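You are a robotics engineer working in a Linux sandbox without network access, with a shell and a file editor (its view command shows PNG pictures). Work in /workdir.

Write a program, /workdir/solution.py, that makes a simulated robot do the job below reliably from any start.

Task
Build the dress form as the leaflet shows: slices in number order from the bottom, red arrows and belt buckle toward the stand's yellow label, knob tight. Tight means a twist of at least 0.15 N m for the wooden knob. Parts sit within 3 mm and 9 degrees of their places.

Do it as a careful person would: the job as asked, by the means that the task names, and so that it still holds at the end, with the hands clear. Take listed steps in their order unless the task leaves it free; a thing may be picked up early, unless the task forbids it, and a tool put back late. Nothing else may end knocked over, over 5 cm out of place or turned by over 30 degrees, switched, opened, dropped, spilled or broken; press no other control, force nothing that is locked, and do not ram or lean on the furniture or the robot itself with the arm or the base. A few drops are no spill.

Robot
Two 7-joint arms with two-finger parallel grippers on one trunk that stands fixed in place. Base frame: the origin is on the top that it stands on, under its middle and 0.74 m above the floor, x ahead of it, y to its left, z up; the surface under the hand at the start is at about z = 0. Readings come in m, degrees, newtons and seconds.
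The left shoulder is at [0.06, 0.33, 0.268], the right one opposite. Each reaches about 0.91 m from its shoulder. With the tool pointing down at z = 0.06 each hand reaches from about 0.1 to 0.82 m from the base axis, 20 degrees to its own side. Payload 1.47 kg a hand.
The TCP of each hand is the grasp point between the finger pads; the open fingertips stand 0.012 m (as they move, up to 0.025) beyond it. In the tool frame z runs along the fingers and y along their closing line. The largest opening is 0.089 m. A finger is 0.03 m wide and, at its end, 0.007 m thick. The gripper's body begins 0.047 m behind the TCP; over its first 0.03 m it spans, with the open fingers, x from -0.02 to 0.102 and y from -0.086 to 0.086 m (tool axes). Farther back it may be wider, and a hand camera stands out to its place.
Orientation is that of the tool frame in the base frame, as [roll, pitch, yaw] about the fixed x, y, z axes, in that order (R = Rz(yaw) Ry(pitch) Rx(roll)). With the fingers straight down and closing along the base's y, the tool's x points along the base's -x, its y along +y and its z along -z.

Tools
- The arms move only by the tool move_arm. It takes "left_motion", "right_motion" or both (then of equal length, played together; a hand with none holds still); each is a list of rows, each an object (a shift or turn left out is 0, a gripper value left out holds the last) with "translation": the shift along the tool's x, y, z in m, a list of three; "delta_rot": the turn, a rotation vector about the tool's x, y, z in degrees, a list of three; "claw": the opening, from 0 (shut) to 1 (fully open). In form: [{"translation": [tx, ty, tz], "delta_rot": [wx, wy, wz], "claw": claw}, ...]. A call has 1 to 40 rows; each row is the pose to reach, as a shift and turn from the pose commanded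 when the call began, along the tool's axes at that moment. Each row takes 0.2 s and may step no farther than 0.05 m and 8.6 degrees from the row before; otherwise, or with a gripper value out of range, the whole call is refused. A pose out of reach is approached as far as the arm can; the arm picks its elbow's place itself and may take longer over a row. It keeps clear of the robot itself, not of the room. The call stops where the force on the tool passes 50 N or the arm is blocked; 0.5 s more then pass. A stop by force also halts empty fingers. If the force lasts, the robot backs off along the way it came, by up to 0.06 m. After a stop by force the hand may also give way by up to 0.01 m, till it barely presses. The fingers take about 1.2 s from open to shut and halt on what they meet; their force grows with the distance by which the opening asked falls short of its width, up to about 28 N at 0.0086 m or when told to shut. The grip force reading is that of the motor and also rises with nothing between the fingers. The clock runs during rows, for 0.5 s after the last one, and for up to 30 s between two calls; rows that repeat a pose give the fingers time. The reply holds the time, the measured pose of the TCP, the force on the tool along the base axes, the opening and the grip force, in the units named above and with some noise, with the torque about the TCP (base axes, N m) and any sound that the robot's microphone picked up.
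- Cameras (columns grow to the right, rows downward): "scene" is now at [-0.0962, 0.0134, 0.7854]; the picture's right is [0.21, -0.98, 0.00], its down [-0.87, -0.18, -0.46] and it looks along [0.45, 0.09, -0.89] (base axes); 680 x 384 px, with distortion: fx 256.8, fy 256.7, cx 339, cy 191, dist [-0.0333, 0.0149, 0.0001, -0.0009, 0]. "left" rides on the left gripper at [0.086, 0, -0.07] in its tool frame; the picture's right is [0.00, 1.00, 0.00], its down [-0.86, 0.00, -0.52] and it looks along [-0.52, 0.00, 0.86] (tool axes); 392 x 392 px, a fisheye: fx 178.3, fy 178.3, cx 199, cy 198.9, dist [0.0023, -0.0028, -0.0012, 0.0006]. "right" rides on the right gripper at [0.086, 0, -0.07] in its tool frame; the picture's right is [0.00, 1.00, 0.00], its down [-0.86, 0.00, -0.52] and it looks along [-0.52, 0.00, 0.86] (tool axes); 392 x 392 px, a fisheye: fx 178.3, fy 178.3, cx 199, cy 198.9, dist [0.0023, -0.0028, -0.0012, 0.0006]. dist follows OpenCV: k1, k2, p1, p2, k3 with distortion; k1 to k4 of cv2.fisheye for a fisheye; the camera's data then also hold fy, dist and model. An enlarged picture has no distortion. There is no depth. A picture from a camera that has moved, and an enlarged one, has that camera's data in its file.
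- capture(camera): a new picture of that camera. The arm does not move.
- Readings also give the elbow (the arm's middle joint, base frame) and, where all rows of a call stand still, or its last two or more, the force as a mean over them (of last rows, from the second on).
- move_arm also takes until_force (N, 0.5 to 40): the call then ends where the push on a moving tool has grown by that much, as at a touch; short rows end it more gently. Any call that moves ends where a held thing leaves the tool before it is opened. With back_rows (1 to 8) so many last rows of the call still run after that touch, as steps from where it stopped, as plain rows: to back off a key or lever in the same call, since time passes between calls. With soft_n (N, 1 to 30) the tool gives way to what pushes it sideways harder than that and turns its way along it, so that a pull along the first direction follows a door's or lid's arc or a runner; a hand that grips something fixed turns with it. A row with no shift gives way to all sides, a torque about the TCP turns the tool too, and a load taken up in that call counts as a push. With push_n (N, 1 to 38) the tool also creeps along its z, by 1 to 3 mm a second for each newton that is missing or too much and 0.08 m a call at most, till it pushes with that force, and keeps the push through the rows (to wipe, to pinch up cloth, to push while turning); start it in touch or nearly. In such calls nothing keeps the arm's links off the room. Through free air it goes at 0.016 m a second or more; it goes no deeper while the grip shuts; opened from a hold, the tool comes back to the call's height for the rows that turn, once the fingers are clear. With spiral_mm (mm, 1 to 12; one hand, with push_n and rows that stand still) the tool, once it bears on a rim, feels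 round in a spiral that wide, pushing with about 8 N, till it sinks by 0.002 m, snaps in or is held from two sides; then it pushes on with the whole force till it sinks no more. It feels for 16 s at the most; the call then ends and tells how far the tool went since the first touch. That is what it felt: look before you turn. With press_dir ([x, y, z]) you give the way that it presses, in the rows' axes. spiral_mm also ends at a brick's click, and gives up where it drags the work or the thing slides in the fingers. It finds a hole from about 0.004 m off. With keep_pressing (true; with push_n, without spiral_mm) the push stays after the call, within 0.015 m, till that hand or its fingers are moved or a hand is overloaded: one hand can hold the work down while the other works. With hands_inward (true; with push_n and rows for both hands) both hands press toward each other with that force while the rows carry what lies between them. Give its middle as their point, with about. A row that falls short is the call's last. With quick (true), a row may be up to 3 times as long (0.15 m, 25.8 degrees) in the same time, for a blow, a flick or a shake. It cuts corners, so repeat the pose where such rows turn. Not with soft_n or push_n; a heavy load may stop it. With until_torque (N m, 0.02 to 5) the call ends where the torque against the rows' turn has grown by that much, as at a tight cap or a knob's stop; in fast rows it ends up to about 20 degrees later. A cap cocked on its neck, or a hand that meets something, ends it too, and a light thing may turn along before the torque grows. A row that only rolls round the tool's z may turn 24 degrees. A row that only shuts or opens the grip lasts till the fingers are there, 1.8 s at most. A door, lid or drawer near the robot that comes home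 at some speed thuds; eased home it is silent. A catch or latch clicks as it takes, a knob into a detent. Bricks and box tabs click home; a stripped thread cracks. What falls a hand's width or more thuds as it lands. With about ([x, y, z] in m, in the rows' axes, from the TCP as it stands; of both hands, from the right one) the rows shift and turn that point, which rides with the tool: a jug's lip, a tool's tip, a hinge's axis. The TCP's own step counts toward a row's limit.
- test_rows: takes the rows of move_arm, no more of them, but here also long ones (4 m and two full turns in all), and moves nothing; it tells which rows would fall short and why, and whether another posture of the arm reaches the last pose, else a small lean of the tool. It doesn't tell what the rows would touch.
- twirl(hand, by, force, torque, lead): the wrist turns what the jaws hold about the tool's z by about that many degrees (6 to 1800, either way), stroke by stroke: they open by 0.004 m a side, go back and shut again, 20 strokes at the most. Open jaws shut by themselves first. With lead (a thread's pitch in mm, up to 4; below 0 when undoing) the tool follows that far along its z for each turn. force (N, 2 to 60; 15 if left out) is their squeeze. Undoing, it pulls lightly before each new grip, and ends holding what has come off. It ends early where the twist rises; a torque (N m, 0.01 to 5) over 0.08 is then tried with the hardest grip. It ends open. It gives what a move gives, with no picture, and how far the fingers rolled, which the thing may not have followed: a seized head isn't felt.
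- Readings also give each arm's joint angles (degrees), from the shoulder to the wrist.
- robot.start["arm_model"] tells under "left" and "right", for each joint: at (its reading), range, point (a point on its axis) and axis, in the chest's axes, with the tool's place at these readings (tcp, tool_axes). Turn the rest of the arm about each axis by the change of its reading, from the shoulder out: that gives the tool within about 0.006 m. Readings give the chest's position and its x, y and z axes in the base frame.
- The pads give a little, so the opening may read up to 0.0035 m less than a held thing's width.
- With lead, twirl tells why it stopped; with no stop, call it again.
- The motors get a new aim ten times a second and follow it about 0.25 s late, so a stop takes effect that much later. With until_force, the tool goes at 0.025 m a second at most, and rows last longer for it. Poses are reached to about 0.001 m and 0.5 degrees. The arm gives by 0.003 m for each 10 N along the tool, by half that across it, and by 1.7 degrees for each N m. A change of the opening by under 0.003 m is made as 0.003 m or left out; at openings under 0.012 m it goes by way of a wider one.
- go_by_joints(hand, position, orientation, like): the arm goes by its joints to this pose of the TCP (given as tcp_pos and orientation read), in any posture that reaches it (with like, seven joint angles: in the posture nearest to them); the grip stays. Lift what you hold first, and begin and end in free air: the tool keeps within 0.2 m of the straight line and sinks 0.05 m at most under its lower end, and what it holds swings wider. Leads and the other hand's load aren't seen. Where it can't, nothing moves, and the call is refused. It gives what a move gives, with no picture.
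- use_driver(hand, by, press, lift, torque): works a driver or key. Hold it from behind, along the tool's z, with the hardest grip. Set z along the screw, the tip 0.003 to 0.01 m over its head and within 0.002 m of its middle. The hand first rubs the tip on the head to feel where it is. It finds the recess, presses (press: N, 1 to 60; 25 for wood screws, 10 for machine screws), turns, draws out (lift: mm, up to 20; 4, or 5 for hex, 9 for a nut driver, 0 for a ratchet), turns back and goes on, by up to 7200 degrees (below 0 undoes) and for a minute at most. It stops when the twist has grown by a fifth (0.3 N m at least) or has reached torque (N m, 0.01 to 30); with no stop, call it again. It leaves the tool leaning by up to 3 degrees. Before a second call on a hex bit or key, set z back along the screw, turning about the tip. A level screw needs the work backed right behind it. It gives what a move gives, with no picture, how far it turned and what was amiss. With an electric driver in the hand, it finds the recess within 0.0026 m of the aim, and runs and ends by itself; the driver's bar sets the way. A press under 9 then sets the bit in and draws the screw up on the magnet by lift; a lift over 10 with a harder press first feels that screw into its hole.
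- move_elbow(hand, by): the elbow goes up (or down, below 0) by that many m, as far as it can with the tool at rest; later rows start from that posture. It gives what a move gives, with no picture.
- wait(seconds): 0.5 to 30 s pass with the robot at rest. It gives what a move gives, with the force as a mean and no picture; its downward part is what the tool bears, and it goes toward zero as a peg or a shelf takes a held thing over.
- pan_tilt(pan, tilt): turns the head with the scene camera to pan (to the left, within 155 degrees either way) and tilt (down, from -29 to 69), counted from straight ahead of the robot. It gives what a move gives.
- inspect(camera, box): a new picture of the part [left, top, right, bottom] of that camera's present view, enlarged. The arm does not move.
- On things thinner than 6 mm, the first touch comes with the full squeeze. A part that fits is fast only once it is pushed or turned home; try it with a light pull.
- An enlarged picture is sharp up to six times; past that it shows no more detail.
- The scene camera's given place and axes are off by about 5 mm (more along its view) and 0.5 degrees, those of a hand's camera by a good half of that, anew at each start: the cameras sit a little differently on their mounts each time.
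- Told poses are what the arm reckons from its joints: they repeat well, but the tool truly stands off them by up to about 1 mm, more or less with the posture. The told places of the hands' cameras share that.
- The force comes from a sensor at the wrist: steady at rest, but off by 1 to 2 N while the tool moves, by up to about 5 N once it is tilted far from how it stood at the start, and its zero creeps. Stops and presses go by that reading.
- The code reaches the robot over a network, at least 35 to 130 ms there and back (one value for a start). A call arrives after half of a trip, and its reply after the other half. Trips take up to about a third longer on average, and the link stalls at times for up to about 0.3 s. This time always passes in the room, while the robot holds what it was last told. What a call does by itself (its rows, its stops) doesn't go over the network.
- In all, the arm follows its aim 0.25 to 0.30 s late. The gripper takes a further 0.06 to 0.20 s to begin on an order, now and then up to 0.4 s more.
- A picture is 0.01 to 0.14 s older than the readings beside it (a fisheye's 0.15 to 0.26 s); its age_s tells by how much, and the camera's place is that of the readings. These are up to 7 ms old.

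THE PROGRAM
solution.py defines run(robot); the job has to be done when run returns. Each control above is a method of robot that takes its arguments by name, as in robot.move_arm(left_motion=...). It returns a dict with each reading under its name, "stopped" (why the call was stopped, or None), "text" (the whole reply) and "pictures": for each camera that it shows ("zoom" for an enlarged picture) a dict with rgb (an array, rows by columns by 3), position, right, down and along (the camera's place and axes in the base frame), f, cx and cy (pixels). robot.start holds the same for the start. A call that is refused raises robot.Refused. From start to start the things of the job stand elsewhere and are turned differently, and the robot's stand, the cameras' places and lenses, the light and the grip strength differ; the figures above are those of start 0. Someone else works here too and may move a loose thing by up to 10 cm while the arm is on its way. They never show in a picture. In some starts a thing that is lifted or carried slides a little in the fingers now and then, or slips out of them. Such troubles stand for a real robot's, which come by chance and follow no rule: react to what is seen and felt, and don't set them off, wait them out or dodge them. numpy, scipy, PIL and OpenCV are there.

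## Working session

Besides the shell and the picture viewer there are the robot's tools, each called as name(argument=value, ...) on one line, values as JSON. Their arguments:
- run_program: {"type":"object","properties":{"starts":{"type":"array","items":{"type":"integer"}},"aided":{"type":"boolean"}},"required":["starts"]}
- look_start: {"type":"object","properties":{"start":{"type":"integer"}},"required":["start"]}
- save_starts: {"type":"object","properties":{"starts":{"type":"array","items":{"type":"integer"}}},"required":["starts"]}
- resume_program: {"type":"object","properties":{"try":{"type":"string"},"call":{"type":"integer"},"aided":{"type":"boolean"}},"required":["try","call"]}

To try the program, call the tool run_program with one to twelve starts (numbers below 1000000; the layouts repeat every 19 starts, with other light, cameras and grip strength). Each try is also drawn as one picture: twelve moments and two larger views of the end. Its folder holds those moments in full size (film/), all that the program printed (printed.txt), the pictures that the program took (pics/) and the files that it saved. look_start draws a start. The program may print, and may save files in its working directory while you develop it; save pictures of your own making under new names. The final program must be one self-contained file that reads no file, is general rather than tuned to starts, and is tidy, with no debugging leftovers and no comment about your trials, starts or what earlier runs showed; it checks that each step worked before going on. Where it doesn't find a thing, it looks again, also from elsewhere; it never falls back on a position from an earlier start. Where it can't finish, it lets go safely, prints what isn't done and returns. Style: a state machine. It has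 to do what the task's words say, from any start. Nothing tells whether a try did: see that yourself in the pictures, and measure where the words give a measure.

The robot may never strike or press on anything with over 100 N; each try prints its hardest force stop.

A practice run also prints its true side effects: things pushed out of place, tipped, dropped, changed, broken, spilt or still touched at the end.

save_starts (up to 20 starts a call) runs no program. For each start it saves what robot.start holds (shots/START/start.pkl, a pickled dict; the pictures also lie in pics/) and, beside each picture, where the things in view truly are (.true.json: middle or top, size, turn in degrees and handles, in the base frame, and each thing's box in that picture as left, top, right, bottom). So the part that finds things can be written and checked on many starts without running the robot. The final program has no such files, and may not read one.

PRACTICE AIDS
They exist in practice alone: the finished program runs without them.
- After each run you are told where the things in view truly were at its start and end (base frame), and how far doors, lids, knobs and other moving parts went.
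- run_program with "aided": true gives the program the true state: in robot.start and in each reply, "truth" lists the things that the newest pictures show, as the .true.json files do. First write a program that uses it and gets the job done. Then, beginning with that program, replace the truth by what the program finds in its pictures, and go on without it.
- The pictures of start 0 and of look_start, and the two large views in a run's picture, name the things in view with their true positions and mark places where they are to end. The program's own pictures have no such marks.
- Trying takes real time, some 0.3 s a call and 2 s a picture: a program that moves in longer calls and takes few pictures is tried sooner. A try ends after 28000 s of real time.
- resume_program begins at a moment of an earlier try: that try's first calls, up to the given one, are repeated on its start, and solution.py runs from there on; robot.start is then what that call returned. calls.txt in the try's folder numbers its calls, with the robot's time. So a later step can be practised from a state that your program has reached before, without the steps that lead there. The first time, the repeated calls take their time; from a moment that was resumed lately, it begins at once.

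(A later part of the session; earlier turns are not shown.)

```bash
cd /workdir; cat src/f_arm.py src/g_bench.py src/h_grips.py
```

```text
# ---------------------------------------------------------------------------------- the robot

PARKED_POSTURE = np.array([15.0, -45, -45, 106, -31, 107, 60])


class Trouble(Exception):
    """A step did not work out; the state machine decides how to go on."""


class Eye:
    """One camera. `correction` takes its told pose to its true one."""

    def __init__(self, robot, name):
        self.robot, self.name = robot, name
        self.lens = robot.start["pictures"][name]
        self.correction = np.eye(4)
        colours = self.lens["rgb"].reshape(-1, 3).astype(float)
        lit = colours[(colours.min(1) > 30) & (colours.max(1) < 235)]
        greys = lit[np.ptp(lit, axis=1) < 0.3 * lit.max(1)]
        self.cast = np.median(greys / greys[:, 1:2], axis=0)

    def pixels(self, rays):
        """Where directions in the camera's frame fall in its whole picture."""
        k, off_axis = self.lens["dist"], np.maximum(np.hypot(rays[:, 0], rays[:, 1]), 1e-9)
        if self.lens["model"] == "fisheye":
            bent = np.arctan2(off_axis, rays[:, 2])
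        else:
            bent = off_axis / np.maximum(rays[:, 2], 1e-3)
        bent = bent * (1 + k[0] * bent ** 2 + k[1] * bent ** 4)
        return rays[:, :2] * (self.lens["f"] * bent / off_axis)[:, None] + (self.lens["cx"], self.lens["cy"])

    def zoom(self, told, points):
        """An enlarged picture that holds the points, taken from the told pose of the camera."""
        height, width = self.lens["rgb"].shape[:2]
        pixels = self.pixels(carry(inv(told @ self.correction), points))
        low = np.clip(pixels.min(0), 0, (width - 20, height - 20))
        high = np.clip(pixels.max(0), low + 20, (width, height))
        return self.enlarge((*low, *high))

    def enlarge(self, box):
        reply = self.robot.inspect(camera=self.name, box=[int(round(edge)) for edge in box])
        return View(reply["pictures"]["zoom"], self)


class Arm:
    """One arm with its hand and camera. `aim` follows the pose that the robot was last told."""

    def __init__(self, robot, name):
        self.robot, self.name = robot, name
        start = robot.start
        self.readings = start
        chest = frame(start["chest position"], Rotation.from_matrix(np.transpose(start["chest axes"])).as_matrix())
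        self.chain = Chain(start["arm_model"][name], chest)
        self.eye = Eye(robot, name)
        self.mount = inv(self.pose) @ camera_pose(start["pictures"][name])
        self.aim = self.pose
        self.calibrated = False
        self.parked = False

    def read(self, key):
        return np.array(self.readings[f"{self.name}_{key}"], float)

    @property
    def pose(self):
        return frame(self.read("tcp_pos"), turn("xyz", self.read("orientation")))

    @property
    def opening(self):
        return float(self.read("gripper_width"))

    @property
    def posture(self):
        return self.read("joint angles")[None]

    @property
    def lens_in_hand(self):
        return self.mount @ self.eye.correction

    def rows(self, pose, step):
        step = max(step, distance(self.aim, pose) / 36)
        relative = [inv(self.aim) @ station for station in stations([self.aim, pose], step, 7)[1:]]
        return [{"translation": row[:3, 3].tolist(), "delta_rot": np.degrees(rotation_vector(row)).tolist()}
                for row in relative]

    def move(self, pose, step=0.04, opening=None, settle=False, **options):
        """Goes straight to the pose; gives the reason if the robot stopped on the way."""
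        rows = self.rows(pose, step)
        if opening is not None:
            rows[0]["claw"] = float(np.clip(opening / OPEN, 0, 1))
        if settle:
            rows += [dict(rows[-1]), dict(rows[-1])]
        self.parked = False
        self.readings = self.robot.move_arm(**{f"{self.name}_motion": rows}, **options)
        stopped, start, end = self.readings["stopped"], self.aim, pose
        if "soft_n" in options or "push_n" in options:
            self.aim = self.pose
        elif stopped and distance(start, end) > 1e-4:
            way = (end - start)[:3, 3]
            self.aim = between(start, end, (self.pose - start)[:3, 3] @ way / (way @ way))
        else:
            self.aim = end
        if distance(self.aim, self.pose) > 0.004 or angle(self.aim, self.pose) > 2:
            self.aim = self.pose
        return stopped

    def go(self, *path, **options):
        """Moves through free air, which have to arrive."""
        for pose in path:
            stopped = self.move(pose, **options)
            if stopped or distance(self.pose, pose) > 0.004 or angle(self.pose, pose) > 2:
                raise Trouble(f"the {self.name} hand did not arrive ({stopped or 'out of reach'})")

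    def set_opening(self, opening):
        self.readings = self.robot.move_arm(**{f"{self.name}_motion": [{"claw": float(min(opening / OPEN, 1))}]})

    def rise(self):
        if self.aim[2, 3] < TRAVEL_HEIGHT - 0.005:
            self.go(at_height(self.aim, TRAVEL_HEIGHT))

    def swing(self, pose, posture):
        """Goes by the joints from one high pose to another."""
        self.parked = False
        euler = Rotation.from_matrix(pose[:3, :3]).as_euler("xyz", degrees=True)
        try:
            self.readings = self.robot.go_by_joints(hand=self.name, position=pose[:3, 3].tolist(),
                                                    orientation=euler.tolist(), like=posture.tolist())
        except self.robot.Refused as refusal:
            raise Trouble(f"the {self.name} arm cannot go there: {refusal}") from None
        self.aim = pose
        if self.readings["stopped"] or distance(self.pose, pose) > 0.004:
            self.aim = self.pose
            raise Trouble(f"the {self.name} arm was held up ({self.readings['stopped']})")

    def plan(self, path, room):
        """(Score, posture) for coming down from travel height and following the path, or None."""
        path = [at_height(path[0], max(TRAVEL_HEIGHT, path[0][2, 3]))] + list(path)
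        postures = self.chain.postures(path[0])
        if len(postures):
            scores = self.chain.rate(postures, path, room) - 1e-4 * abs(postures - self.posture).max(1)
            if np.isfinite(scores.max()):
                return scores.max(), postures[scores.argmax()]
        return None

    def can_follow(self, path, room):
        """Whether the arm can go on along the path as it stands."""
        return np.isfinite(self.chain.rate(self.posture, [self.aim] + list(path), room)[0])

    def travel(self, path, room, balls):
        """Goes to the path's first pose, low if there is room, in a posture that can follow the rest."""
        goal = path[0]
        for height in (0, 0.14, TRAVEL_HEIGHT):
            route = [at_height(pose, height) for pose in (self.aim, goal) if pose[2, 3] < height] + [goal]
            if room.hand_gap([self.aim] + route, balls) > 0.004 and self.can_follow(route + path[1:], room):
                self.go(*route[:-1])
                if not self.move(goal, settle=True) and distance(self.pose, goal) < 0.004 and angle(self.pose, goal) < 2:
                    return
                if self.readings["stopped"]:
                    raise Trouble(f"the {self.name} hand was stopped ({self.readings['stopped']})")
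                break
        plan = self.plan(path, room)
        if plan is None:
            raise Trouble(f"the {self.name} arm has no way there")
        self.rise()
        self.swing(at_height(goal, max(TRAVEL_HEIGHT, goal[2, 3])), plan[1])
        self.go(goal, settle=True)

    def park(self):
        if not self.parked:
            self.rise()
            side = self.chain.side
            self.swing(frame((0.2, side * 0.64, 0.42), hand_axes(side * 90, 0)), PARKED_POSTURE)
            self.parked = True

    def look(self, place, radius, height=0.02):
        """An enlarged picture of an upright cylinder about that place."""
        rims = np.vstack([circle(radius, z) for z in (-height / 2, height / 2)])
        return self.eye.zoom(self.pose @ self.mount, rims + place)


# ---------------------------------------------------------------------------------- the bench

class Bench:
    """What the cameras have shown so far."""

    def __init__(self):
        self.parts = {}
        self.mounted = []
        self.board = self.leaflet = self.stand = None

    def is_drawing(self, view, sighting):
        """Whether what was seen is printed on the leaflet."""
        sheet = self.leaflet @ frame(rotation=turn("x", 60))
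        across = view.on_plane(view.project(sighting.place), sheet)[0]
        return carry(inv(sheet), sighting.place)[2] < 0 and abs(across) < 0.215

    def sightings(self, views):
        """The best sighting of each thing in the pictures that is on the table and not yet mounted."""
        found = []
        for view in views:
            for sighting in find_parts(view):
                ray = sighting.place - view.pose[:3, 3]
                near = norm((sighting.place - self.board[:3, 3])[:2]) < 0.6 and -ray[2] > 0.4 * norm(ray)
                if near and sighting.shape not in self.mounted and not self.is_drawing(view, sighting):
                    found.append(sighting)
        return {sighting.shape: sighting for sighting in sorted(found, key=lambda sighting: sighting.score)}

    def place(self, sighting, doubt):
        """Notes where a part is. One that is tilted by less than `doubt` degrees is taken to lie flat."""
        shape = sighting.shape
        if tilt_of(sighting.pose) < doubt:
            on_board = (abs(carry(inv(self.board), sighting.place)) < BOARD.size / 2)[:2].all()
            flat = level(sighting.place, yaw_of(sighting.pose)) @ frame(-shape.middle)
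            floor = BOARD_HEIGHT if on_board else 0
            sighting.pose = at_height(flat, max(flat[2, 3], floor - 0.0005))
        self.parts[shape] = sighting

    def note(self, views):
        seen = self.sightings(views)
        for shape, sighting in seen.items():
            if shape is not STAND:
                self.place(sighting, 30 if shape is KNOB else 8)
        return seen

    def shift(self, offset):
        self.board, self.leaflet = shifted(self.board, offset), shifted(self.leaflet, offset)
        for sighting in self.parts.values():
            sighting.pose = shifted(sighting.pose, offset)

    def room(self, without=None, margin=0.003):
        room = Room()
        board, leaflet = self.board, self.leaflet
        room.add_solid([(UP, carry(board, (0, 0, BOARD_HEIGHT)))] + [
            (side * board[:3, axis], carry(board, side * (BOARD.size / 2 + margin) * (1, 1, 0)))
            for axis in (0, 1) for side in (-1, 1)])
        room.add_solid([(leaflet[:3, :3] @ (0, -0.866, 0.5), carry(leaflet, (0, -0.005 - margin, 0))),
                        (UP, (0, 0, 0.275))] +
                       [(side * leaflet[:3, 0], carry(leaflet, (side * (0.215 + margin), 0, 0))) for side in (-1, 1)])
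        room.add_solid([(-leaflet[:3, 1], carry(leaflet, (0, 0.17, 0)))])
        for side in (-1, 1):
            room.add_solid([(board[:3, :3] @ (-1.2 * side, 0, 1), carry(board, (side * 0.455, 0, 0))), (UP, 0.3 * UP)])
        for radius, top in ((0.06, 0.016), (0.018, SLICES[0].seat), (POST_RADIUS, POST_HEIGHT + margin)):
            room.add_prism(self.stand[:2, 3], radius + margin, self.stand[2, 3] + top)
        for shape in self.mounted:
            room.add_part(shape, shifted(self.stand, shape.seat * UP), 0.001, 0)
        for shape, sighting in self.parts.items():
            if shape is not without:
                room.add_part(shape, sighting.pose, margin, margin)
        return room

    def free_spots(self, shape):
        """Places on the board for the part, those with more room round them first."""
        spots = carry(self.board, [(x, y, BOARD_HEIGHT) for x in np.arange(-0.3, 0.301, 0.02)
                                   for y in np.arange(-0.09, 0.051, 0.02)])
        gaps = np.minimum(norm((spots - self.stand[:3, 3])[:, :2], axis=1) - 0.09, 0.1)
        for other, sighting in self.parts.items():
            if other is not shape:
                gaps = np.minimum(gaps, norm((spots - sighting.place)[:, :2], axis=1) - other.size[0] / 2)
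        chosen = []
        for index in np.argsort(-gaps):
            if gaps[index] > shape.size[0] / 2 + 0.005 and all(norm(spots[index] - spot) > 0.05 for spot in chosen):
                chosen.append(spots[index])
        return chosen


# ---------------------------------------------------------------------------------- grips

HOVER = 0.095
FINGER_ROOM = 0.016

# Lean, and how far the fingertips' lowest corner stands from the middle toward the lean. A leaning
# hand lets the post pass beside it.
MOUNTING_LEANS = [(0, 0), (28, 0.007), (38, 0.008), (35, 0.009)]
MOVING_LEANS = [(0, 0), (-25, 0.006), (25, 0.006), (-45, 0.008)]
RIGHTING_LEANS = [(-55, 0.011), (35, 0.011)]


@dataclass
class Grip:
    arm: Arm
    tool: np.ndarray
    width: float
    held: np.ndarray

    @property
    def opening(self):
        return min(OPEN, self.width + FINGER_ROOM)

    @property
    def approach(self):
        return [shifted(self.tool, HOVER * UP), self.tool]

    @property
    def balls(self):
        return hand_balls(self.width, self.opening)


def on_its_side(pose):
    return 45 < tilt_of(pose) < 135


def nearest_alike(shape, pose, other):
    """Of the poses in which the part looks the same, the one nearest to another."""
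    spin = yaw_of(inv(pose) @ other)
    return pose @ level((0, 0, 0), spin - wrap(spin, shape.symmetry) if shape.symmetry else spin)


def underside(shape, pose):
    """The frame in the middle of the part's underside as it lies, and its size along that frame's axes."""
    axes = pose[:3, :3]
    if on_its_side(pose):
        across = np.cross(UP, axes[:, 2]) / norm(np.cross(UP, axes[:, 2]))
        axes = np.column_stack([axes[:, 2], across, np.cross(axes[:, 2], across)])
    elif tilt_of(pose) > 90:
        axes = axes @ turn("x", 180)
    body = carry(pose, shape.body) @ axes
    middle = (body.min(0) + body.max(0)) / 2
    return frame(axes @ (middle[0], middle[1], body[:, 2].min()), axes), np.ptp(body, axis=0)


def grips(arm, shape, pose, leans, room):
    """Ways for the arm to take the part across its width, each as low as the room allows."""
    base, size = underside(shape, pose)
    headings = range(0, 360, {0: 30, 180: 90, 360: 180}[shape.symmetry])
    lowest = {KNOB: 0.012, NECK: 0.004}.get(shape, 0.0015)
    if on_its_side(pose):
        headings, lowest = (0, 180), 0.003
    for (lean, offset), heading in product(leans, headings):
        width = size[0 if heading % 180 == 90 else 1] + (0.002 if shape is BELT else 0)
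        axes = hand_axes(0, lean)
        corner = axes @ (np.sign(lean) * FINGER_HALF_WIDTH, 0, fingertip(width))
        for lift in lowest + size[2] * np.array([0, 0.08, 0.18, 0.3]):
            tool = base @ level((0, 0, 0), heading) @ frame((np.sign(lean) * offset, 0, lift) - corner, axes)
            grip = Grip(arm, tool, width, inv(tool) @ pose)
            if room.hand_gap(grip.approach, grip.balls) > 0:
                yield grip
                break


def load_balls(shape, held):
    """Balls in the tool frame that outline a held part."""
    return np.insert(carry(held, shape.body[::4]), 3, 0.003, axis=1)


def ease(grip, path, room):
    """How well the arm can take the gripping hand along the path; None if it cannot."""
    if room.hand_gap(path, grip.balls) > 0:
        plan = grip.arm.plan(path, room)
        return plan and plan[0]
    return None


def mounting_path(grip, shape, stand, room):
    """The best way for the hand from above the post to the part's place, with its ease; or None."""
    ways = []
    for yaw in range(0, 360, shape.symmetry or 45):
        seat = stand @ level(shape.seat * UP, yaw)
        path = [at_height(seat, stand[2, 3] + POST_HEIGHT + 0.02) @ inv(grip.held), seat @ inv(grip.held)]
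        score = ease(grip, path, room)
        if score:
            ways.append((score - 0.0003 * angle(grip.tool, path[0]), path))
    return max(ways, key=lambda way: way[0], default=None)
```

```bash
cd /workdir; cat src/i_job.py; cat dev/dbg.py build.py
```

```text
# ---------------------------------------------------------------------------------- the job

ATTEMPTS = 10


class Job:
    """The state machine. Each state is a method that does one step, checks it and gives the next state."""

    def __init__(self, robot):
        self.robot = robot
        self.arms = [Arm(robot, "left"), Arm(robot, "right")]
        self.head = Eye(robot, "scene")
        self.bench = Bench()
        self.stands = {}
        self.arm = None
        self.grip = None
        self.holding = False
        self.views = []
        self.attempts = 0
        self.failure = None

    @property
    def shape(self):
        return ORDER[min(len(self.bench.mounted), len(ORDER) - 1)]

    def run(self, state):
        while state is not None:
            try:
                state = state()
            except (Trouble, self.robot.Refused) as trouble:
                state = self.after(trouble)

    def after(self, trouble):
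        self.attempts += 1
        self.failure = str(trouble)
        if self.attempts > ATTEMPTS + 3:
            return self.report
        return self.recover

    # ------------------------------------------------------------------ helpers of the states

    def use(self, arm):
        for other in self.arms:
            if other is not arm:
                other.park()
        self.arm = arm

    def nearer_first(self, place):
        return sorted(self.arms, key=lambda arm: norm(place - arm.chain.shoulder) - 0.05 * (arm is self.arm))

    def view_from_elsewhere(self, arm, place, earlier, range_=0.16, best_lean=0):
        """Brings the arm's camera to face the place, from a side unlike those of the earlier views."""
        room, balls = self.bench.room(margin=0.012), hand_balls(OPEN)
        options = []
        for heading, lean, further in product(range(0, 360, 30), (-25, -10, 5, 25), (0, 0.05, 0.1)):
            axes = hand_axes(heading, lean)
            pose = frame(place - axes @ carry(arm.mount, (0, 0, range_ + further)), axes)
            novelty = min([80] + [angle(pose @ arm.mount, view.told) for view in earlier])
            options.append((0.1 * angle(arm.aim, pose) + abs(lean - best_lean) + 400 * further - novelty, pose))
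        for _, pose in sorted(options, key=lambda option: option[0]):
            if room.hand_gap([pose, at_height(pose, TRAVEL_HEIGHT)], balls) > 0 and arm.plan([pose], room):
                self.use(arm)
                arm.travel([pose], self.bench.room(), balls)
                return True
        return False

    def observe(self, shape):
        """Looks at a loose part from where the hand stands; gives the view, or None if it is not there."""
        known = self.bench.parts[shape]
        view = self.arm.look(known.place, shape.size[0] / 2 + (0.016 if self.arm.calibrated else 0.03))
        seen = fit(shape, [view], known.pose)
        if shape is KNOB or seen.score < 0.7:
            seen = max(seen, self.bench.sightings([view]).get(shape, seen), key=lambda sighting: sighting.score)
        if seen.sure:
            self.bench.place(seen, 10 if shape is KNOB else 3)
            return view
        del self.bench.parts[shape]
        self.bench.note([self.arm.look(known.place, 0.14)])
        return None

    # ------------------------------------------------------------------ finding everything

    def survey(self):
        """Both arms out of the way, and the head's camera over the whole table."""
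        for arm in self.arms:
            arm.rise()
        for arm in self.arms:
            arm.park()
        self.robot.pan_tilt(pan=0, tilt=64)
        bench = self.bench
        whole = self.head.enlarge((0, 0, *self.head.lens["rgb"].shape[1::-1]))
        bench.board = find_sheet(whole, BOARD, np.arange(0.2, 0.5, 0.005), np.arange(-0.25, 0.25, 0.005))
        bench.leaflet = find_sheet(whole, LEAFLET, bench.board[0, 3] + np.arange(0.12, 0.3, 0.005),
                                   np.arange(-0.35, 0.35, 0.005))
        tiles = [self.head.zoom(whole.told, carry(bench.board, oblong(0.2, 0.14, 0.01) + (x, y, 0)))
                 for y in (-0.19, -0.02, 0.14) for x in (-0.3, 0, 0.3)]
        seen = bench.note(tiles)
        if bench.stand is None:
            if STAND not in seen:
                raise Trouble("the stand is not to be seen")
            bench.stand = seen[STAND].pose
        return self.choose

    def calibrate(self):
        """Finds how a hand's camera sits on its mount, from four views of one slice."""
        arm = next(arm for arm in self.arms if not arm.calibrated)
        handy = carry(self.bench.board, (-0.18 * arm.chain.side, -0.02, 0))
        slices = sorted((part for part in self.bench.parts.values() if part.shape.number),
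                        key=lambda part: norm(part.place - handy))
        if not slices:
            raise Trouble("no slice is to be seen")
        shape, views = slices[self.attempts % len(slices)].shape, []
        for lean in (-25, 25, -10, 25):
            if not self.view_from_elsewhere(arm, self.bench.parts[shape].place, views, best_lean=lean):
                raise Trouble(f"the {arm.name} camera cannot get to {shape.name}")
            views.append(self.observe(shape))
            if views[-1] is None:
                raise Trouble(f"{shape.name} is not where it was")
        start = self.bench.parts[shape].pose
        pose, score = refine(shape, views, at_height(start, BOARD_HEIGHT), LYING_LOOSE,
                             (0.012, 0.009, 0.006, 0.004, 0.002, 0.001), arm.eye)
        if score < 0.75:
            arm.eye.correction = np.eye(4)
            raise Trouble(f"the {arm.name} camera's views do not agree")
        self.bench.parts[shape].pose = pose
        arm.calibrated = True
        return self.choose

    def locate_post(self):
        """Measures where the stand is in one arm's own reckoning."""
        arm = next(arm for arm in self.arms if arm not in self.stands)
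        rough, views = self.bench.stand, []
        label = carry(rough, LABEL.mean(0) / 2)
        while len(views) < 2 and self.view_from_elsewhere(arm, label, views, 0.19):
            views.append(arm.look(rough[:3, 3], 0.08))
        if not views:
            raise Trouble(f"the {arm.name} camera cannot get to the stand")
        pose, score = refine(STAND, views, rough, LYING_FLAT, (0.015, 0.01, 0.006, 0.003, 0.0015))
        if score < 0.35:
            raise Trouble("the stand is not where it seemed to be")
        if not self.stands:
            offset = (pose - rough)[:3, 3]
            self.bench.shift(offset)
            self.bench.stand = pose
        self.stands[arm] = pose
        return self.choose

    def search(self):
        """Looks for a missing part with the hands' cameras, first where the shoulders hide the table."""
        spots = [(x, y, 0.01) for y in (-0.08, 0.12, -0.24) for x in (-0.38, 0.38, -0.14, 0.14)]
        for spot in carry(self.bench.board, spots):
            for arm in self.nearer_first(spot):
                if self.view_from_elsewhere(arm, spot, [], 0.26):
                    self.bench.note([arm.look(spot, 0.15)])
                    break
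            if self.shape in self.bench.parts:
                return self.choose
        raise Trouble(f"{self.shape.name} is not to be found")

    # ------------------------------------------------------------------ one part after the other

    def choose(self):
        if len(self.bench.mounted) == len(ORDER) or self.attempts > ATTEMPTS:
            return self.finish
        if any(arm.calibrated and arm not in self.stands for arm in self.arms):
            return self.locate_post
        if not all(arm.calibrated for arm in self.arms):
            return self.calibrate
        if self.shape not in self.bench.parts:
            return self.search
        self.views = []
        return self.plan if self.shape.number and not self.attempts else self.inspect

    def inspect(self):
        """A look at the part from a side of its own."""
        place = self.bench.parts[self.shape].place
        if not any(self.view_from_elsewhere(arm, place, self.views) for arm in self.nearer_first(place)):
            return self.plan
        view = self.observe(self.shape)
        if view is None:
            return self.lost
        self.views = [view]
        return self.plan

    def lost(self):
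        self.attempts += 1
        self.failure = f"{self.shape.name} was not where it had been seen"
        return self.choose if self.shape in self.bench.parts else self.survey

    def mounting_grip(self, pose, arms):
        """The best grip that takes the part from this pose straight onto the post, or None."""
        shape = self.shape
        if tilt_of(pose) > 30:
            return None
        at_post = self.bench.room(without=shape)
        for margin in (0.005, 0.0015):
            room = self.bench.room(without=shape, margin=margin)
            for lean in MOUNTING_LEANS:
                rated = []
                for grip in (grip for arm in arms for grip in grips(arm, shape, pose, [lean], room)):
                    taking = ease(grip, grip.approach, room)
                    mounting = taking and mounting_path(grip, shape, self.stands[grip.arm], at_post)
                    if mounting:
                        staying = 0.08 * (grip.arm is self.arm) - 0.0004 * angle(grip.arm.aim, grip.tool)
                        rated.append((taking + mounting[0] + staying, grip))
                if rated:
                    return max(rated, key=lambda rating: rating[0])[1]
        return None

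    def resting_path(self, grip):
        """A way to set the held part down upright on the board, where it can be taken for mounting."""
        room = self.bench.room(without=self.shape)
        for spot in self.bench.free_spots(self.shape)[:6]:
            poses = [level(spot, yaw_of(self.bench.stand) + yaw) for yaw in range(0, 360, 30)]
            for pose in sorted(poses, key=lambda pose: angle(grip.tool, pose @ inv(grip.held))):
                tool = shifted(pose @ inv(grip.held), 0.002 * UP)
                path = [shifted(tool, 0.06 * UP), tool]
                if ease(grip, path, room) and self.mounting_grip(pose, self.arms):
                    return path
        return None

    def moving_grip(self, pose, arms):
        """A grip that takes the part from this pose to a better place, or None."""
        leans = RIGHTING_LEANS if on_its_side(pose) else MOVING_LEANS
        for margin in (0.004, 0.001):
            room = self.bench.room(without=self.shape, margin=margin)
            for arm in arms:
                for grip in grips(arm, self.shape, pose, leans, room):
                    if ease(grip, grip.approach, room) and self.resting_path(grip):
                        return grip
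        return None

    def plan(self):
        part = self.bench.parts[self.shape]
        self.grip = self.mounting_grip(part.pose, self.arms) or self.moving_grip(part.pose, self.nearer_first(part.place))
        if self.grip:
            return self.hover
        return self.drag if self.views else self.inspect

    def drag(self):
        """Draws a part that is hemmed in to where it has more room, with the closed fingers."""
        shape, part = self.shape, self.bench.parts[self.shape]
        room, balls = self.bench.room(without=shape, margin=0), hand_balls(0.0)
        base, size = underside(shape, part.pose)
        rim = carry(part.pose, shape.body)
        rim[:, 2] = base[2, 3] + 0.016
        shifts = [turn("z", bearing) @ (length, 0, 0) for bearing in range(0, 360, 20) for length in (0.02, 0.04)]
        shift = max(shifts, key=lambda way: room.gap(rim + way, 0) - 0.05 * norm(way)
                    + 5 * min(room.gap(rim + way / 2, 0), 0))
        depth = 0.004 if shape is BELT else size[2]
        for arm, heading in product(self.nearer_first(part.place), range(0, 360, 45)):
            touch = frame(carry(base, (0, 0, depth)) + fingertip(0) * UP, hand_axes(heading, 0))
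            path = [shifted(touch, 0.07 * UP), touch, shifted(touch, shift * (1.4 if shape is BELT else 1))]
            if room.hand_gap(path, balls) > -0.003 and arm.plan(path, room):
                break
        else:
            raise Trouble(f"there is no room to take {shape.name}")
        self.use(arm)
        arm.travel(path, self.bench.room(), hand_balls(OPEN))
        arm.set_opening(0)
        arm.go(shifted(touch, 0.015 * UP))
        arm.move(shifted(touch, -0.002 * UP), step=0.002, until_force=2)
        arm.move(at_height(path[2], arm.aim[2, 3]), step=0.004, push_n=4)
        arm.go(shifted(arm.aim, 0.06 * UP))
        arm.set_opening(OPEN)
        part.pose = shifted(part.pose, shift)
        self.attempts += 1
        return self.choose

    def hover(self):
        """Comes above the part and measures it once more."""
        grip, shape = self.grip, self.shape
        expected = self.bench.parts[shape].pose
        self.use(grip.arm)
        room = self.bench.room(without=shape, margin=0.001)
        grip.arm.travel(grip.approach, self.bench.room(), hand_balls(OPEN))
        view = self.observe(shape)
        if view is None:
            return self.lost
        seen = self.bench.parts[shape]
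        both = fit(shape, self.views[-1:] + [view], seen.pose)
        if both.score > 0.8 * seen.score:
            self.bench.place(both, 10 if shape is KNOB else 3)
        self.views.append(view)
        pose = nearest_alike(shape, self.bench.parts[shape].pose, expected)
        grip.tool = pose @ inv(grip.held)
        if angle(pose, expected) < 25 and room.hand_gap(grip.approach, grip.balls) > -0.0015:
            if grip.arm.can_follow(grip.approach, room):
                return self.pick
        self.attempts += len(self.views) > 2
        return self.plan if self.attempts <= ATTEMPTS else self.finish

    def pick(self):
        grip, arm = self.grip, self.arm
        arm.go(shifted(grip.tool, 0.06 * UP), opening=grip.opening)
        arm.go(shifted(grip.tool, 0.03 * UP))
        arm.move(grip.tool, step=0.004, until_force=6)
        if distance(arm.pose, grip.tool) > 0.003:
            raise Trouble(f"the hand met something on its way to {self.shape.name}")
        arm.set_opening(0)
        if not -0.006 < arm.opening - grip.width < 0.004:
            raise Trouble(f"the fingers did not close on {self.shape.name} as they should")
        self.holding = True
        grip.held = inv(shifted(grip.tool, UP * (arm.pose - grip.tool)[2, 3])) @ grip.tool @ grip.held
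        arm.go(shifted(arm.aim, 0.02 * UP), step=0.01)
        arm.go(shifted(arm.aim, 0.045 * UP), settle=True)
        return self.carry_to_post

    def measure_load(self):
        """Looks at how the part sits in the fingers; tells whether it could be made out."""
        grip, arm, shape = self.grip, self.arm, self.shape
        pose = arm.pose @ grip.held
        view = arm.look(carry(pose, shape.middle), shape.size[0] / 2 + 0.006, shape.size[2] + 0.016)
        pose, score = refine(shape, [view], pose, IN_THE_FINGERS, (0.005, 0.003, 0.002, 0.001))
        if score > 0.4:
            grip.held = inv(arm.pose) @ pose
        return score > 0.4

    def carry_to_post(self):
        grip, arm, shape = self.grip, self.arm, self.shape
        way = mounting_path(grip, shape, self.stands[arm], self.bench.room(without=shape, margin=0.0005))
        if way is None:
            return self.set_down
        self.path = way[1]
        arm.travel(self.path, self.bench.room(without=shape), np.vstack([grip.balls, load_balls(shape, grip.held)]))
        self.seat = self.path[1] @ grip.held
        if not self.measure_load():
            return self.set_down
        self.path = [at_height(self.seat, (self.path[0] @ grip.held)[2, 3]) @ inv(grip.held), self.seat @ inv(grip.held)]
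        if self.bench.room(without=shape, margin=0).hand_gap([self.path[0], shifted(self.path[1], 0.003 * UP)], grip.balls) < 0:
            return self.set_down
        return self.screw if shape is KNOB else self.thread

    def load_height(self):
        return (self.arm.pose @ self.grip.held)[2, 3]

    def thread(self):
        """Lowers the part over the post to its place."""
        arm, shape, seat = self.arm, self.shape, self.seat
        inside = {BELT: SLICES[4], CHOKER: NECK}.get(shape)
        entry = self.stands[arm][2, 3] + (inside.seat + inside.size[2] if inside else POST_HEIGHT)

        def tool(z):
            return at_height(seat, z) @ inv(self.grip.held)

        arm.go(tool(self.stands[arm][2, 3] + POST_HEIGHT + 0.005))
        if inside:
            arm.go(tool(entry + 0.005), step=0.015)
        arm.move(tool(max(entry - 0.03, seat[2, 3] - 0.003)), step=0.003, until_force=7)
        for _ in range(3):
            gap = self.load_height() - seat[2, 3]
            if gap < 0.0015:
                break
            if gap > 0.012:
                arm.move(shifted(arm.aim, (0.007 - gap) * UP), step=0.012, soft_n=2)
            arm.move(shifted(arm.aim, (seat[2, 3] - 0.003 - self.load_height()) * UP), step=0.002, until_force=5)
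        else:
            raise Trouble(f"{shape.name} does not go down")
        return self.release

    def release(self):
        arm = self.arm
        arm.set_opening(self.grip.opening)
        self.holding = False
        arm.go(arm.aim @ frame((0, 0, -0.035)), opening=OPEN, step=0.02)
        return self.check

    def check(self):
        """Looks whether the part has come to its place on the stand."""
        arm, shape = self.arm, self.shape
        seat = shifted(self.stands[arm], shape.seat * UP)
        arm.go(shifted(arm.aim @ frame((0, 0, -0.025)), 0.04 * UP), settle=True)
        view = arm.look(carry(seat, shape.middle), shape.size[0] / 2 + 0.012, 0.04)
        pose, score = refine(shape, [view], seat, ON_THE_POST, (0.004, 0.002, 0.001))
        if score < 0.45 or distance(pose, seat) > 0.004:
            raise Trouble(f"{shape.name} is not at its place")
        if shape.number or shape is NECK:
            offset = (pose - seat)[:3, 3] * (1, 1, 0)
            self.stands = {each: shifted(stand, offset) for each, stand in self.stands.items()}
            self.bench.stand = self.stands[arm]
        self.bench.mounted.append(shape)
        self.bench.parts.pop(shape, None)
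        self.attempts = 0
        return self.choose

    def screw(self):
        arm = self.arm
        raise SystemExit

    def set_down(self):
        """Puts the held part on the board, to take it anew."""
        grip, arm, shape = self.grip, self.arm, self.shape
        path = self.resting_path(grip)
        if path is None:
            raise Trouble(f"there is no room to set {shape.name} down")
        arm.travel(path, self.bench.room(without=shape), np.vstack([grip.balls, load_balls(shape, grip.held)]))
        arm.go(shifted(path[1], 0.015 * UP))
        arm.move(shifted(path[1], -0.008 * UP), step=0.002, until_force=4)
        self.bench.parts[shape] = Sighting(shape, arm.pose @ grip.held, 1)
        arm.set_opening(grip.opening)
        self.holding = False
        arm.go(shifted(arm.aim, 0.07 * UP))
        arm.set_opening(OPEN)
        self.attempts += 1
        return self.choose

    def recover(self):
        """Gets the working hand clear, and goes on from what is to be seen then."""
        arm, shape = self.arm, self.shape
        if arm is None or arm.parked:
            return self.survey if self.attempts <= ATTEMPTS else self.report
        arm.set_opening(0 if self.holding else max(arm.opening, self.grip.opening if self.grip else OPEN))
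        if self.holding and arm.opening > self.grip.width - 0.01:
            if norm((arm.pose @ self.grip.held - self.bench.stand)[:2, 3]) < 0.03:
                rise = self.bench.stand[2, 3] + POST_HEIGHT + 0.02 - self.load_height()
                arm.move(shifted(arm.aim, max(rise, 0) * UP), step=0.015, soft_n=3)
            else:
                arm.go(shifted(arm.aim, 0.05 * UP))
            return self.set_down
        if self.holding:
            self.holding = False
            self.bench.parts.pop(shape, None)
        arm.go(shifted(arm.aim, max(0.04, 0.14 - arm.aim[2, 3]) * UP), opening=OPEN, settle=True)
        if shape not in self.bench.parts:
            return self.survey
        self.bench.note([arm.look(self.bench.parts[shape].place, 0.13)])
        return self.choose

    def finish(self):
        for arm in self.arms:
            arm.park()
        return self.report

    def report(self):
        missing = [shape.name for shape in ORDER if shape not in self.bench.mounted]
        print(f"Not done: {', '.join(missing)}; {self.failure}." if missing else "The dress form is built.")


def run(robot):
    job = Job(robot)
    job.run(job.survey)


# ======== development only ========
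import functools, time as _time, traceback
_NAMES=dict(zip(['hem slice','thigh slice','hip slice','high hip slice','waist slice','rib slice','low bust slice','high bust slice','chest slice','shoulder slice'],SLICES))
_NAMES.update({'miniature belt':BELT,'neck block':NECK,'miniature choker':CHOKER,'wooden knob':KNOB,'dress form stand':STAND})
_D=dict(truth={},clock=0,n=0,job=None)
def _p(pose): return f"{(1000*pose[:3,3]).round(1)} y{yaw_of(pose):.1f} t{tilt_of(pose):.1f}"
class _Robot:
    def __init__(s,r): s._r=r; s.start=r.start; s.Refused=r.Refused; s._note(r.start)
    def _note(s,r):
        _D['clock']=r.get('clock',_D['clock'])
        for t in r.get('truth') or []:
            if t['name'] in _NAMES: _D['truth'][_NAMES[t['name']]]=t
    def __getattr__(s,name):
        def call(**k):
            try: r=getattr(s._r,name)(**k)
            except s.Refused as e: print('   REFUSED',name,e); raise
            _D['n']+=1; s._note(r)
            if name in('move_arm','twirl','go_by_joints','wait'):
                h=k.get('hand') or ('left' if 'left_motion' in k else 'right')
                opts={a:b for a,b in k.items() if 'motion' not in a and a not in('position','orientation','like','hand')}
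                if opts or r['stopped'] or VERBOSE:
                    j=_D['job']; z=''
                    if j and j.holding:
                        P=frame(r[h+'_tcp_pos'],turn('xyz',r[h+'_orientation']))@j.grip.held; z='load '+_p(P)
                    print(f"   #{_D['n']} {name} {h} {opts} F{r[h+'_contact_force']} w{r[h+'_gripper_width']} {z} {r['stopped'] or ''}")
                    if name=='twirl' or 'spiral_mm' in k: print('      ',r['text'][:r['text'].find('clock')][:400] or r['text'][-400:])
                for line in r['text'].split('\n'):
                    if 'sound' in line or 'heard' in line: print('      ',line[:200])
            return r
        return call
_refine=refine
def refine(shape,views,pose,spread,reaches=(0.004,0.002,0.001),eye=None):
    P,q=_refine(shape,views,pose,spread,reaches,eye)
    import sys
    who=sys._getframe(1).f_code.co_name
    if who not in('fit',):
        print(f"   #{_D['n']} {who} {shape.name} q{q:.2f} {_p(P)} moved {(1000*(inv(pose)@P)[:3,3]).round(1)} {np.degrees(rotation_vector(inv(pose)@P)).round(1)}",_err(shape,P))
        if eye: print('   correction',(1000*eye.correction[:3,3]).round(1))
    return P,q
def _err(shape,P):
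    t=_D['truth'].get(shape)
    if not t: return ''
    c=carry(P,shape.middle) if shape is not STAND else P[:3,3]+[0,0,0.132]
    return f"ERR {(1000*(c-t['centre'])).round(1)} y{wrap(yaw_of(P)-t['yaw'],shape.symmetry or 1e-9):.0f} t{t.get('tilt',0)}"
def _wrap(name):
    f=getattr(Job,name)
    @functools.wraps(f)
    def g(self,*a):
        _D['job']=self
        if name in('after',): print('   TROUBLE',a[0])
        elif name!='observe': print(f"[{_D['clock']:.0f}s #{_D['n']}] {name} {self.shape.name} a{self.attempts}")
        r=f(self,*a)
        if name=='observe':
            s=self.bench.parts.get(a[0]); print(f"   #{_D['n']} observe",r is not None,s and f"q{s.score:.2f} {_p(s.pose)} {_err(s.shape,s.pose)}")
        if name=='survey':
            for s in self.bench.parts.values(): print(f"     {s.shape.name} q{s.score:.2f} {_p(s.pose)} {_err(s.shape,s.pose)}")
            print('     stand',_p(self.bench.stand),'missing',[s.name for s in ORDER if s not in self.bench.parts and s not in self.bench.mounted])
        if name=='plan' and self.grip: print('   grip',self.grip.arm.name,'lean',round(180-tilt_of(self.grip.tool)),'head',round(np.degrees(np.arctan2(self.grip.tool[1,0],self.grip.tool[0,0]))))
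        if name=='pick': print('   width',self.arm.opening,'expected',round(self.grip.width,4))
        if name=='hover' and r==self.pick: s=self.bench.parts[self.shape]; print('   final',_p(s.pose),f'q{s.score:.2f}',_err(s.shape,s.pose))
        if name in('check','survey','release','set_down','carry_to_post') and SAVE: _save(self,r)
        return r
    setattr(Job,name,g)
def _save(job,nxt):
    import pickle
    d=dict(n=_D['n'],next=nxt.__name__,parts={s.name:(v.pose,v.score) for s,v in job.bench.parts.items()},mounted=[s.name for s in job.bench.mounted],
           bench=(job.bench.board,job.bench.leaflet,job.bench.stand),stands={a.name:p for a,p in job.stands.items()},head=(job.head.correction,job.head.cast),
           arms={a.name:dict(aim=a.aim,calibrated=a.calibrated,parked=a.parked,mount=a.mount,corr=a.eye.correction,cast=a.eye.cast) for a in job.arms},
           arm=job.arm and job.arm.name,grip=job.grip and (job.grip.tool,job.grip.width,job.grip.held),holding=job.holding,attempts=job.attempts,
           extra={k:v for k,v in job.__dict__.items() if isinstance(v,(np.ndarray,int,float,bool))})
    pickle.dump(d,open(f"state_{_D['n']}.pkl",'wb'))
for _n in [n for n,f in list(Job.__dict__.items()) if callable(f) and n in STATES.split()]: _wrap(_n)
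def run(robot):
    np.set_printoptions(suppress=True,linewidth=200)
    r=_Robot(robot)
    try:
        if RESUME is None:
            import pickle
            first={k:v for k,v in robot.start.items() if k not in('pictures','truth')}; first['pictures']={c:dict(p,rgb=p['rgb'].shape) for c,p in robot.start['pictures'].items()}
            pickle.dump(first,open('first.pkl','wb'))
            job=Job(r); job.run(job.survey)
        else: _resume(r)
    except SystemExit: print('exit')
    except Exception: traceback.print_exc(file=__import__('sys').stdout)
    print('calls',_D['n'],'clock',_D['clock'])
def _resume(r):
    import pickle,base64,zlib
    first,d=pickle.loads(zlib.decompress(base64.b64decode(RESUME)))
    now=r.start; r.start=first
    for c in first['pictures'].values(): c['rgb']=np.full(c['rgb'],128,np.uint8)
    job=Job(r); _D['job']=job; _D['n']=d['n']; by={s.name:s for s in ORDER}; arms={a.name:a for a in job.arms}
    job.bench.parts={by[n]:Sighting(by[n],*v) for n,v in d['parts'].items()}; job.bench.mounted=[by[n] for n in d['mounted']]
    job.bench.board,job.bench.leaflet,job.bench.stand=d['bench']; job.stands={arms[n]:p for n,p in d['stands'].items()}; job.head.correction,job.head.cast=d['head']
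    for n,v in d['arms'].items():
        a=arms[n]; a.aim,a.calibrated,a.parked,a.mount,a.eye.correction,a.eye.cast=[v[k] for k in('aim','calibrated','parked','mount','corr','cast')]
        a.readings=now if n+'_tcp_pos' in now else r.wait(seconds=0.5)
    job.arm=arms.get(d['arm']); job.grip=d['grip'] and Grip(job.arm,*d['grip']); job.__dict__.update(d['extra'])
    if 'experiment' in globals(): return experiment(job,r)
    job.run(getattr(job,d['next']))
"""build.py final | dev [state.pkl [experiment.py]]"""
import sys,os,pickle,zlib,base64,glob
src=''.join(open(f).read() for f in sorted(glob.glob('/workdir/src/*.py')))
if sys.argv[1]!='final':
    resume=None
    if len(sys.argv)>2:
        d=pickle.load(open(sys.argv[2],'rb')); s=int(os.path.dirname(sys.argv[2]).split('start')[1])
        first=pickle.load(open(os.path.dirname(sys.argv[2])+'/first.pkl','rb'))
        resume=base64.b64encode(zlib.compress(pickle.dumps((first,d)))).decode(); print('resume at call',d['n'],d['next'])
    states='after observe survey calibrate locate_post search inspect lost plan drag hover pick carry_to_post align thread feel lower release check screw tighten set_down recover back_off finish turn_over'
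    src+=f"\n\nRESUME={resume!r}\nVERBOSE={int(os.environ.get('V',0))}\nSAVE=True\nSTATES={states!r}\n"+open('/workdir/dev/dbg.py').read()
    if len(sys.argv)>3: src+=open(sys.argv[3]).read()
open('/workdir/solution.py','w').write(src)
compile(src,'solution.py','exec'); print(src.count('\n'),'lines')
```

```bash
cd /workdir; ls runs runs/013_start14 | head -100; sed -n 340,375p runs/013_start14/calls.txt | cut -c1-200; grep -n "#34[0-9]\|#35[0-9]\|#36[0-9]" runs/013_start14/printed.txt | cut -c1-200 | head -50
```

```text
runs:
002_start1
003_start14
004_start14
005_start14
006_start14
007_start14
008_start14
009_start14
010_start10
011_start13
011_start14
012_start14
013_start1
013_start14

runs/013_start14:
calls.txt
film
film.png
first.pkl
pics
printed.txt
solution.py
state_106.pkl
state_112.pkl
state_114.pkl
state_134.pkl
state_15.pkl
state_152.pkl
state_158.pkl
state_160.pkl
state_174.pkl
state_180.pkl
state_182.pkl
state_198.pkl
state_216.pkl
state_235.pkl
state_240.pkl
state_242.pkl
state_256.pkl
state_262.pkl
state_264.pkl
state_276.pkl
state_282.pkl
state_284.pkl
state_298.pkl
state_304.pkl
state_306.pkl
state_320.pkl
state_326.pkl
state_328.pkl
state_342.pkl
state_348.pkl
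state_350.pkl
state_62.pkl
state_68.pkl
state_70.pkl
state_84.pkl
state_90.pkl
state_92.pkl
340 574.8 s move_arm
341 576.2 s move_arm
342 576.3 s inspect
343 577.3 s move_arm
344 579.9 s move_arm
345 581.1 s move_arm
346 583.2 s move_arm
347 584.4 s move_arm
348 586.2 s move_arm
349 587.6 s move_arm
350 587.7 s inspect
351 588.7 s move_arm
352 590.5 s go_by_joints
353 593.1 s move_arm
354 593.2 s inspect
355 595.7 s move_arm
356 598.4 s go_by_joints
357 600.8 s move_arm
358 600.9 s inspect
359 603.2 s move_arm
360 604.0 s go_by_joints
361 606.4 s move_arm
362 606.5 s inspect
363 608.8 s move_arm
364 609.6 s go_by_joints
365 612.0 s move_arm
366 612.1 s inspect
367 614.5 s move_arm
368 615.3 s go_by_joints
369 617.7 s move_arm
370 617.8 s inspect
371 620.1 s move_arm
372 620.9 s go_by_joints
373 623.3 s move_arm
374 623.4 s inspect
375 625.7 s move_arm
256:   #342 measure_load slice 10 q0.75 [337.3  19.9 288.3] y-88.9 t0.7 moved [ 0.7 -0.4 -0. ] [0.1 0.4 0. ] ERR [-0.7 -0.2  0.3] y0 t0
257:[576s #342] thread slice 10 a0
258:   #344 move_arm left {'until_force': 7} F[-1.4, 0.5, -0.2] w0.0407 load [337.   20.3 252.4] y-89.0 t0.3 stopped in row 10 (left hand): the force on the tool changed by as much as was asked; the c
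259:   #345 move_arm left {'soft_n': 2} F[-2.7, -1.5, 0.5] w0.0407 load [336.3  20.2 225.1] y-89.2 t0.2 
260:   #346 move_arm left {'until_force': 5} F[-1.5, -0.1, 0.0] w0.0407 load [336.2  20.  217.2] y-89.1 t0.1 stopped in row 6 (left hand): the force on the tool changed by as much as was asked; the co
261:[583s #346] release slice 10 a0
262:[586s #348] check slice 10 a0
263:   #350 check slice 10 q0.88 [336.7  20.3 216.8] y-89.6 t0.1 moved [-0.6  0.4 -1.2] [-0.   0.1 -0.4] ERR [-0.3 -0.7 -0.2] y0 t0
264:[588s #350] inspect neck a0
265:   #354 observe True q1.00 [314.7 367.9   6.9] y76.8 t0.0 ERR [-0.3  0.9  0.9] y-0 t0
266:[593s #354] plan neck a0
268:[593s #354] hover neck a0
269:   #358 observe True q1.00 [315.1 366.5   7.6] y76.8 t0.0 ERR [ 0.1 -0.5  1.6] y-0 t0
270:[601s #358] plan neck a0
272:[601s #358] hover neck a0
273:   #362 observe True q1.00 [314.9 366.3   7.1] y76.7 t0.0 ERR [-0.1 -0.7  1.1] y-0 t0
274:[606s #362] plan neck a1
276:[606s #362] hover neck a1
277:   #366 observe True q1.00 [316.1 366.6   7.1] y76.8 t0.0 ERR [ 1.1 -0.4  1.1] y-0 t0
278:[612s #366] plan neck a2
280:[612s #366] hover neck a2
```

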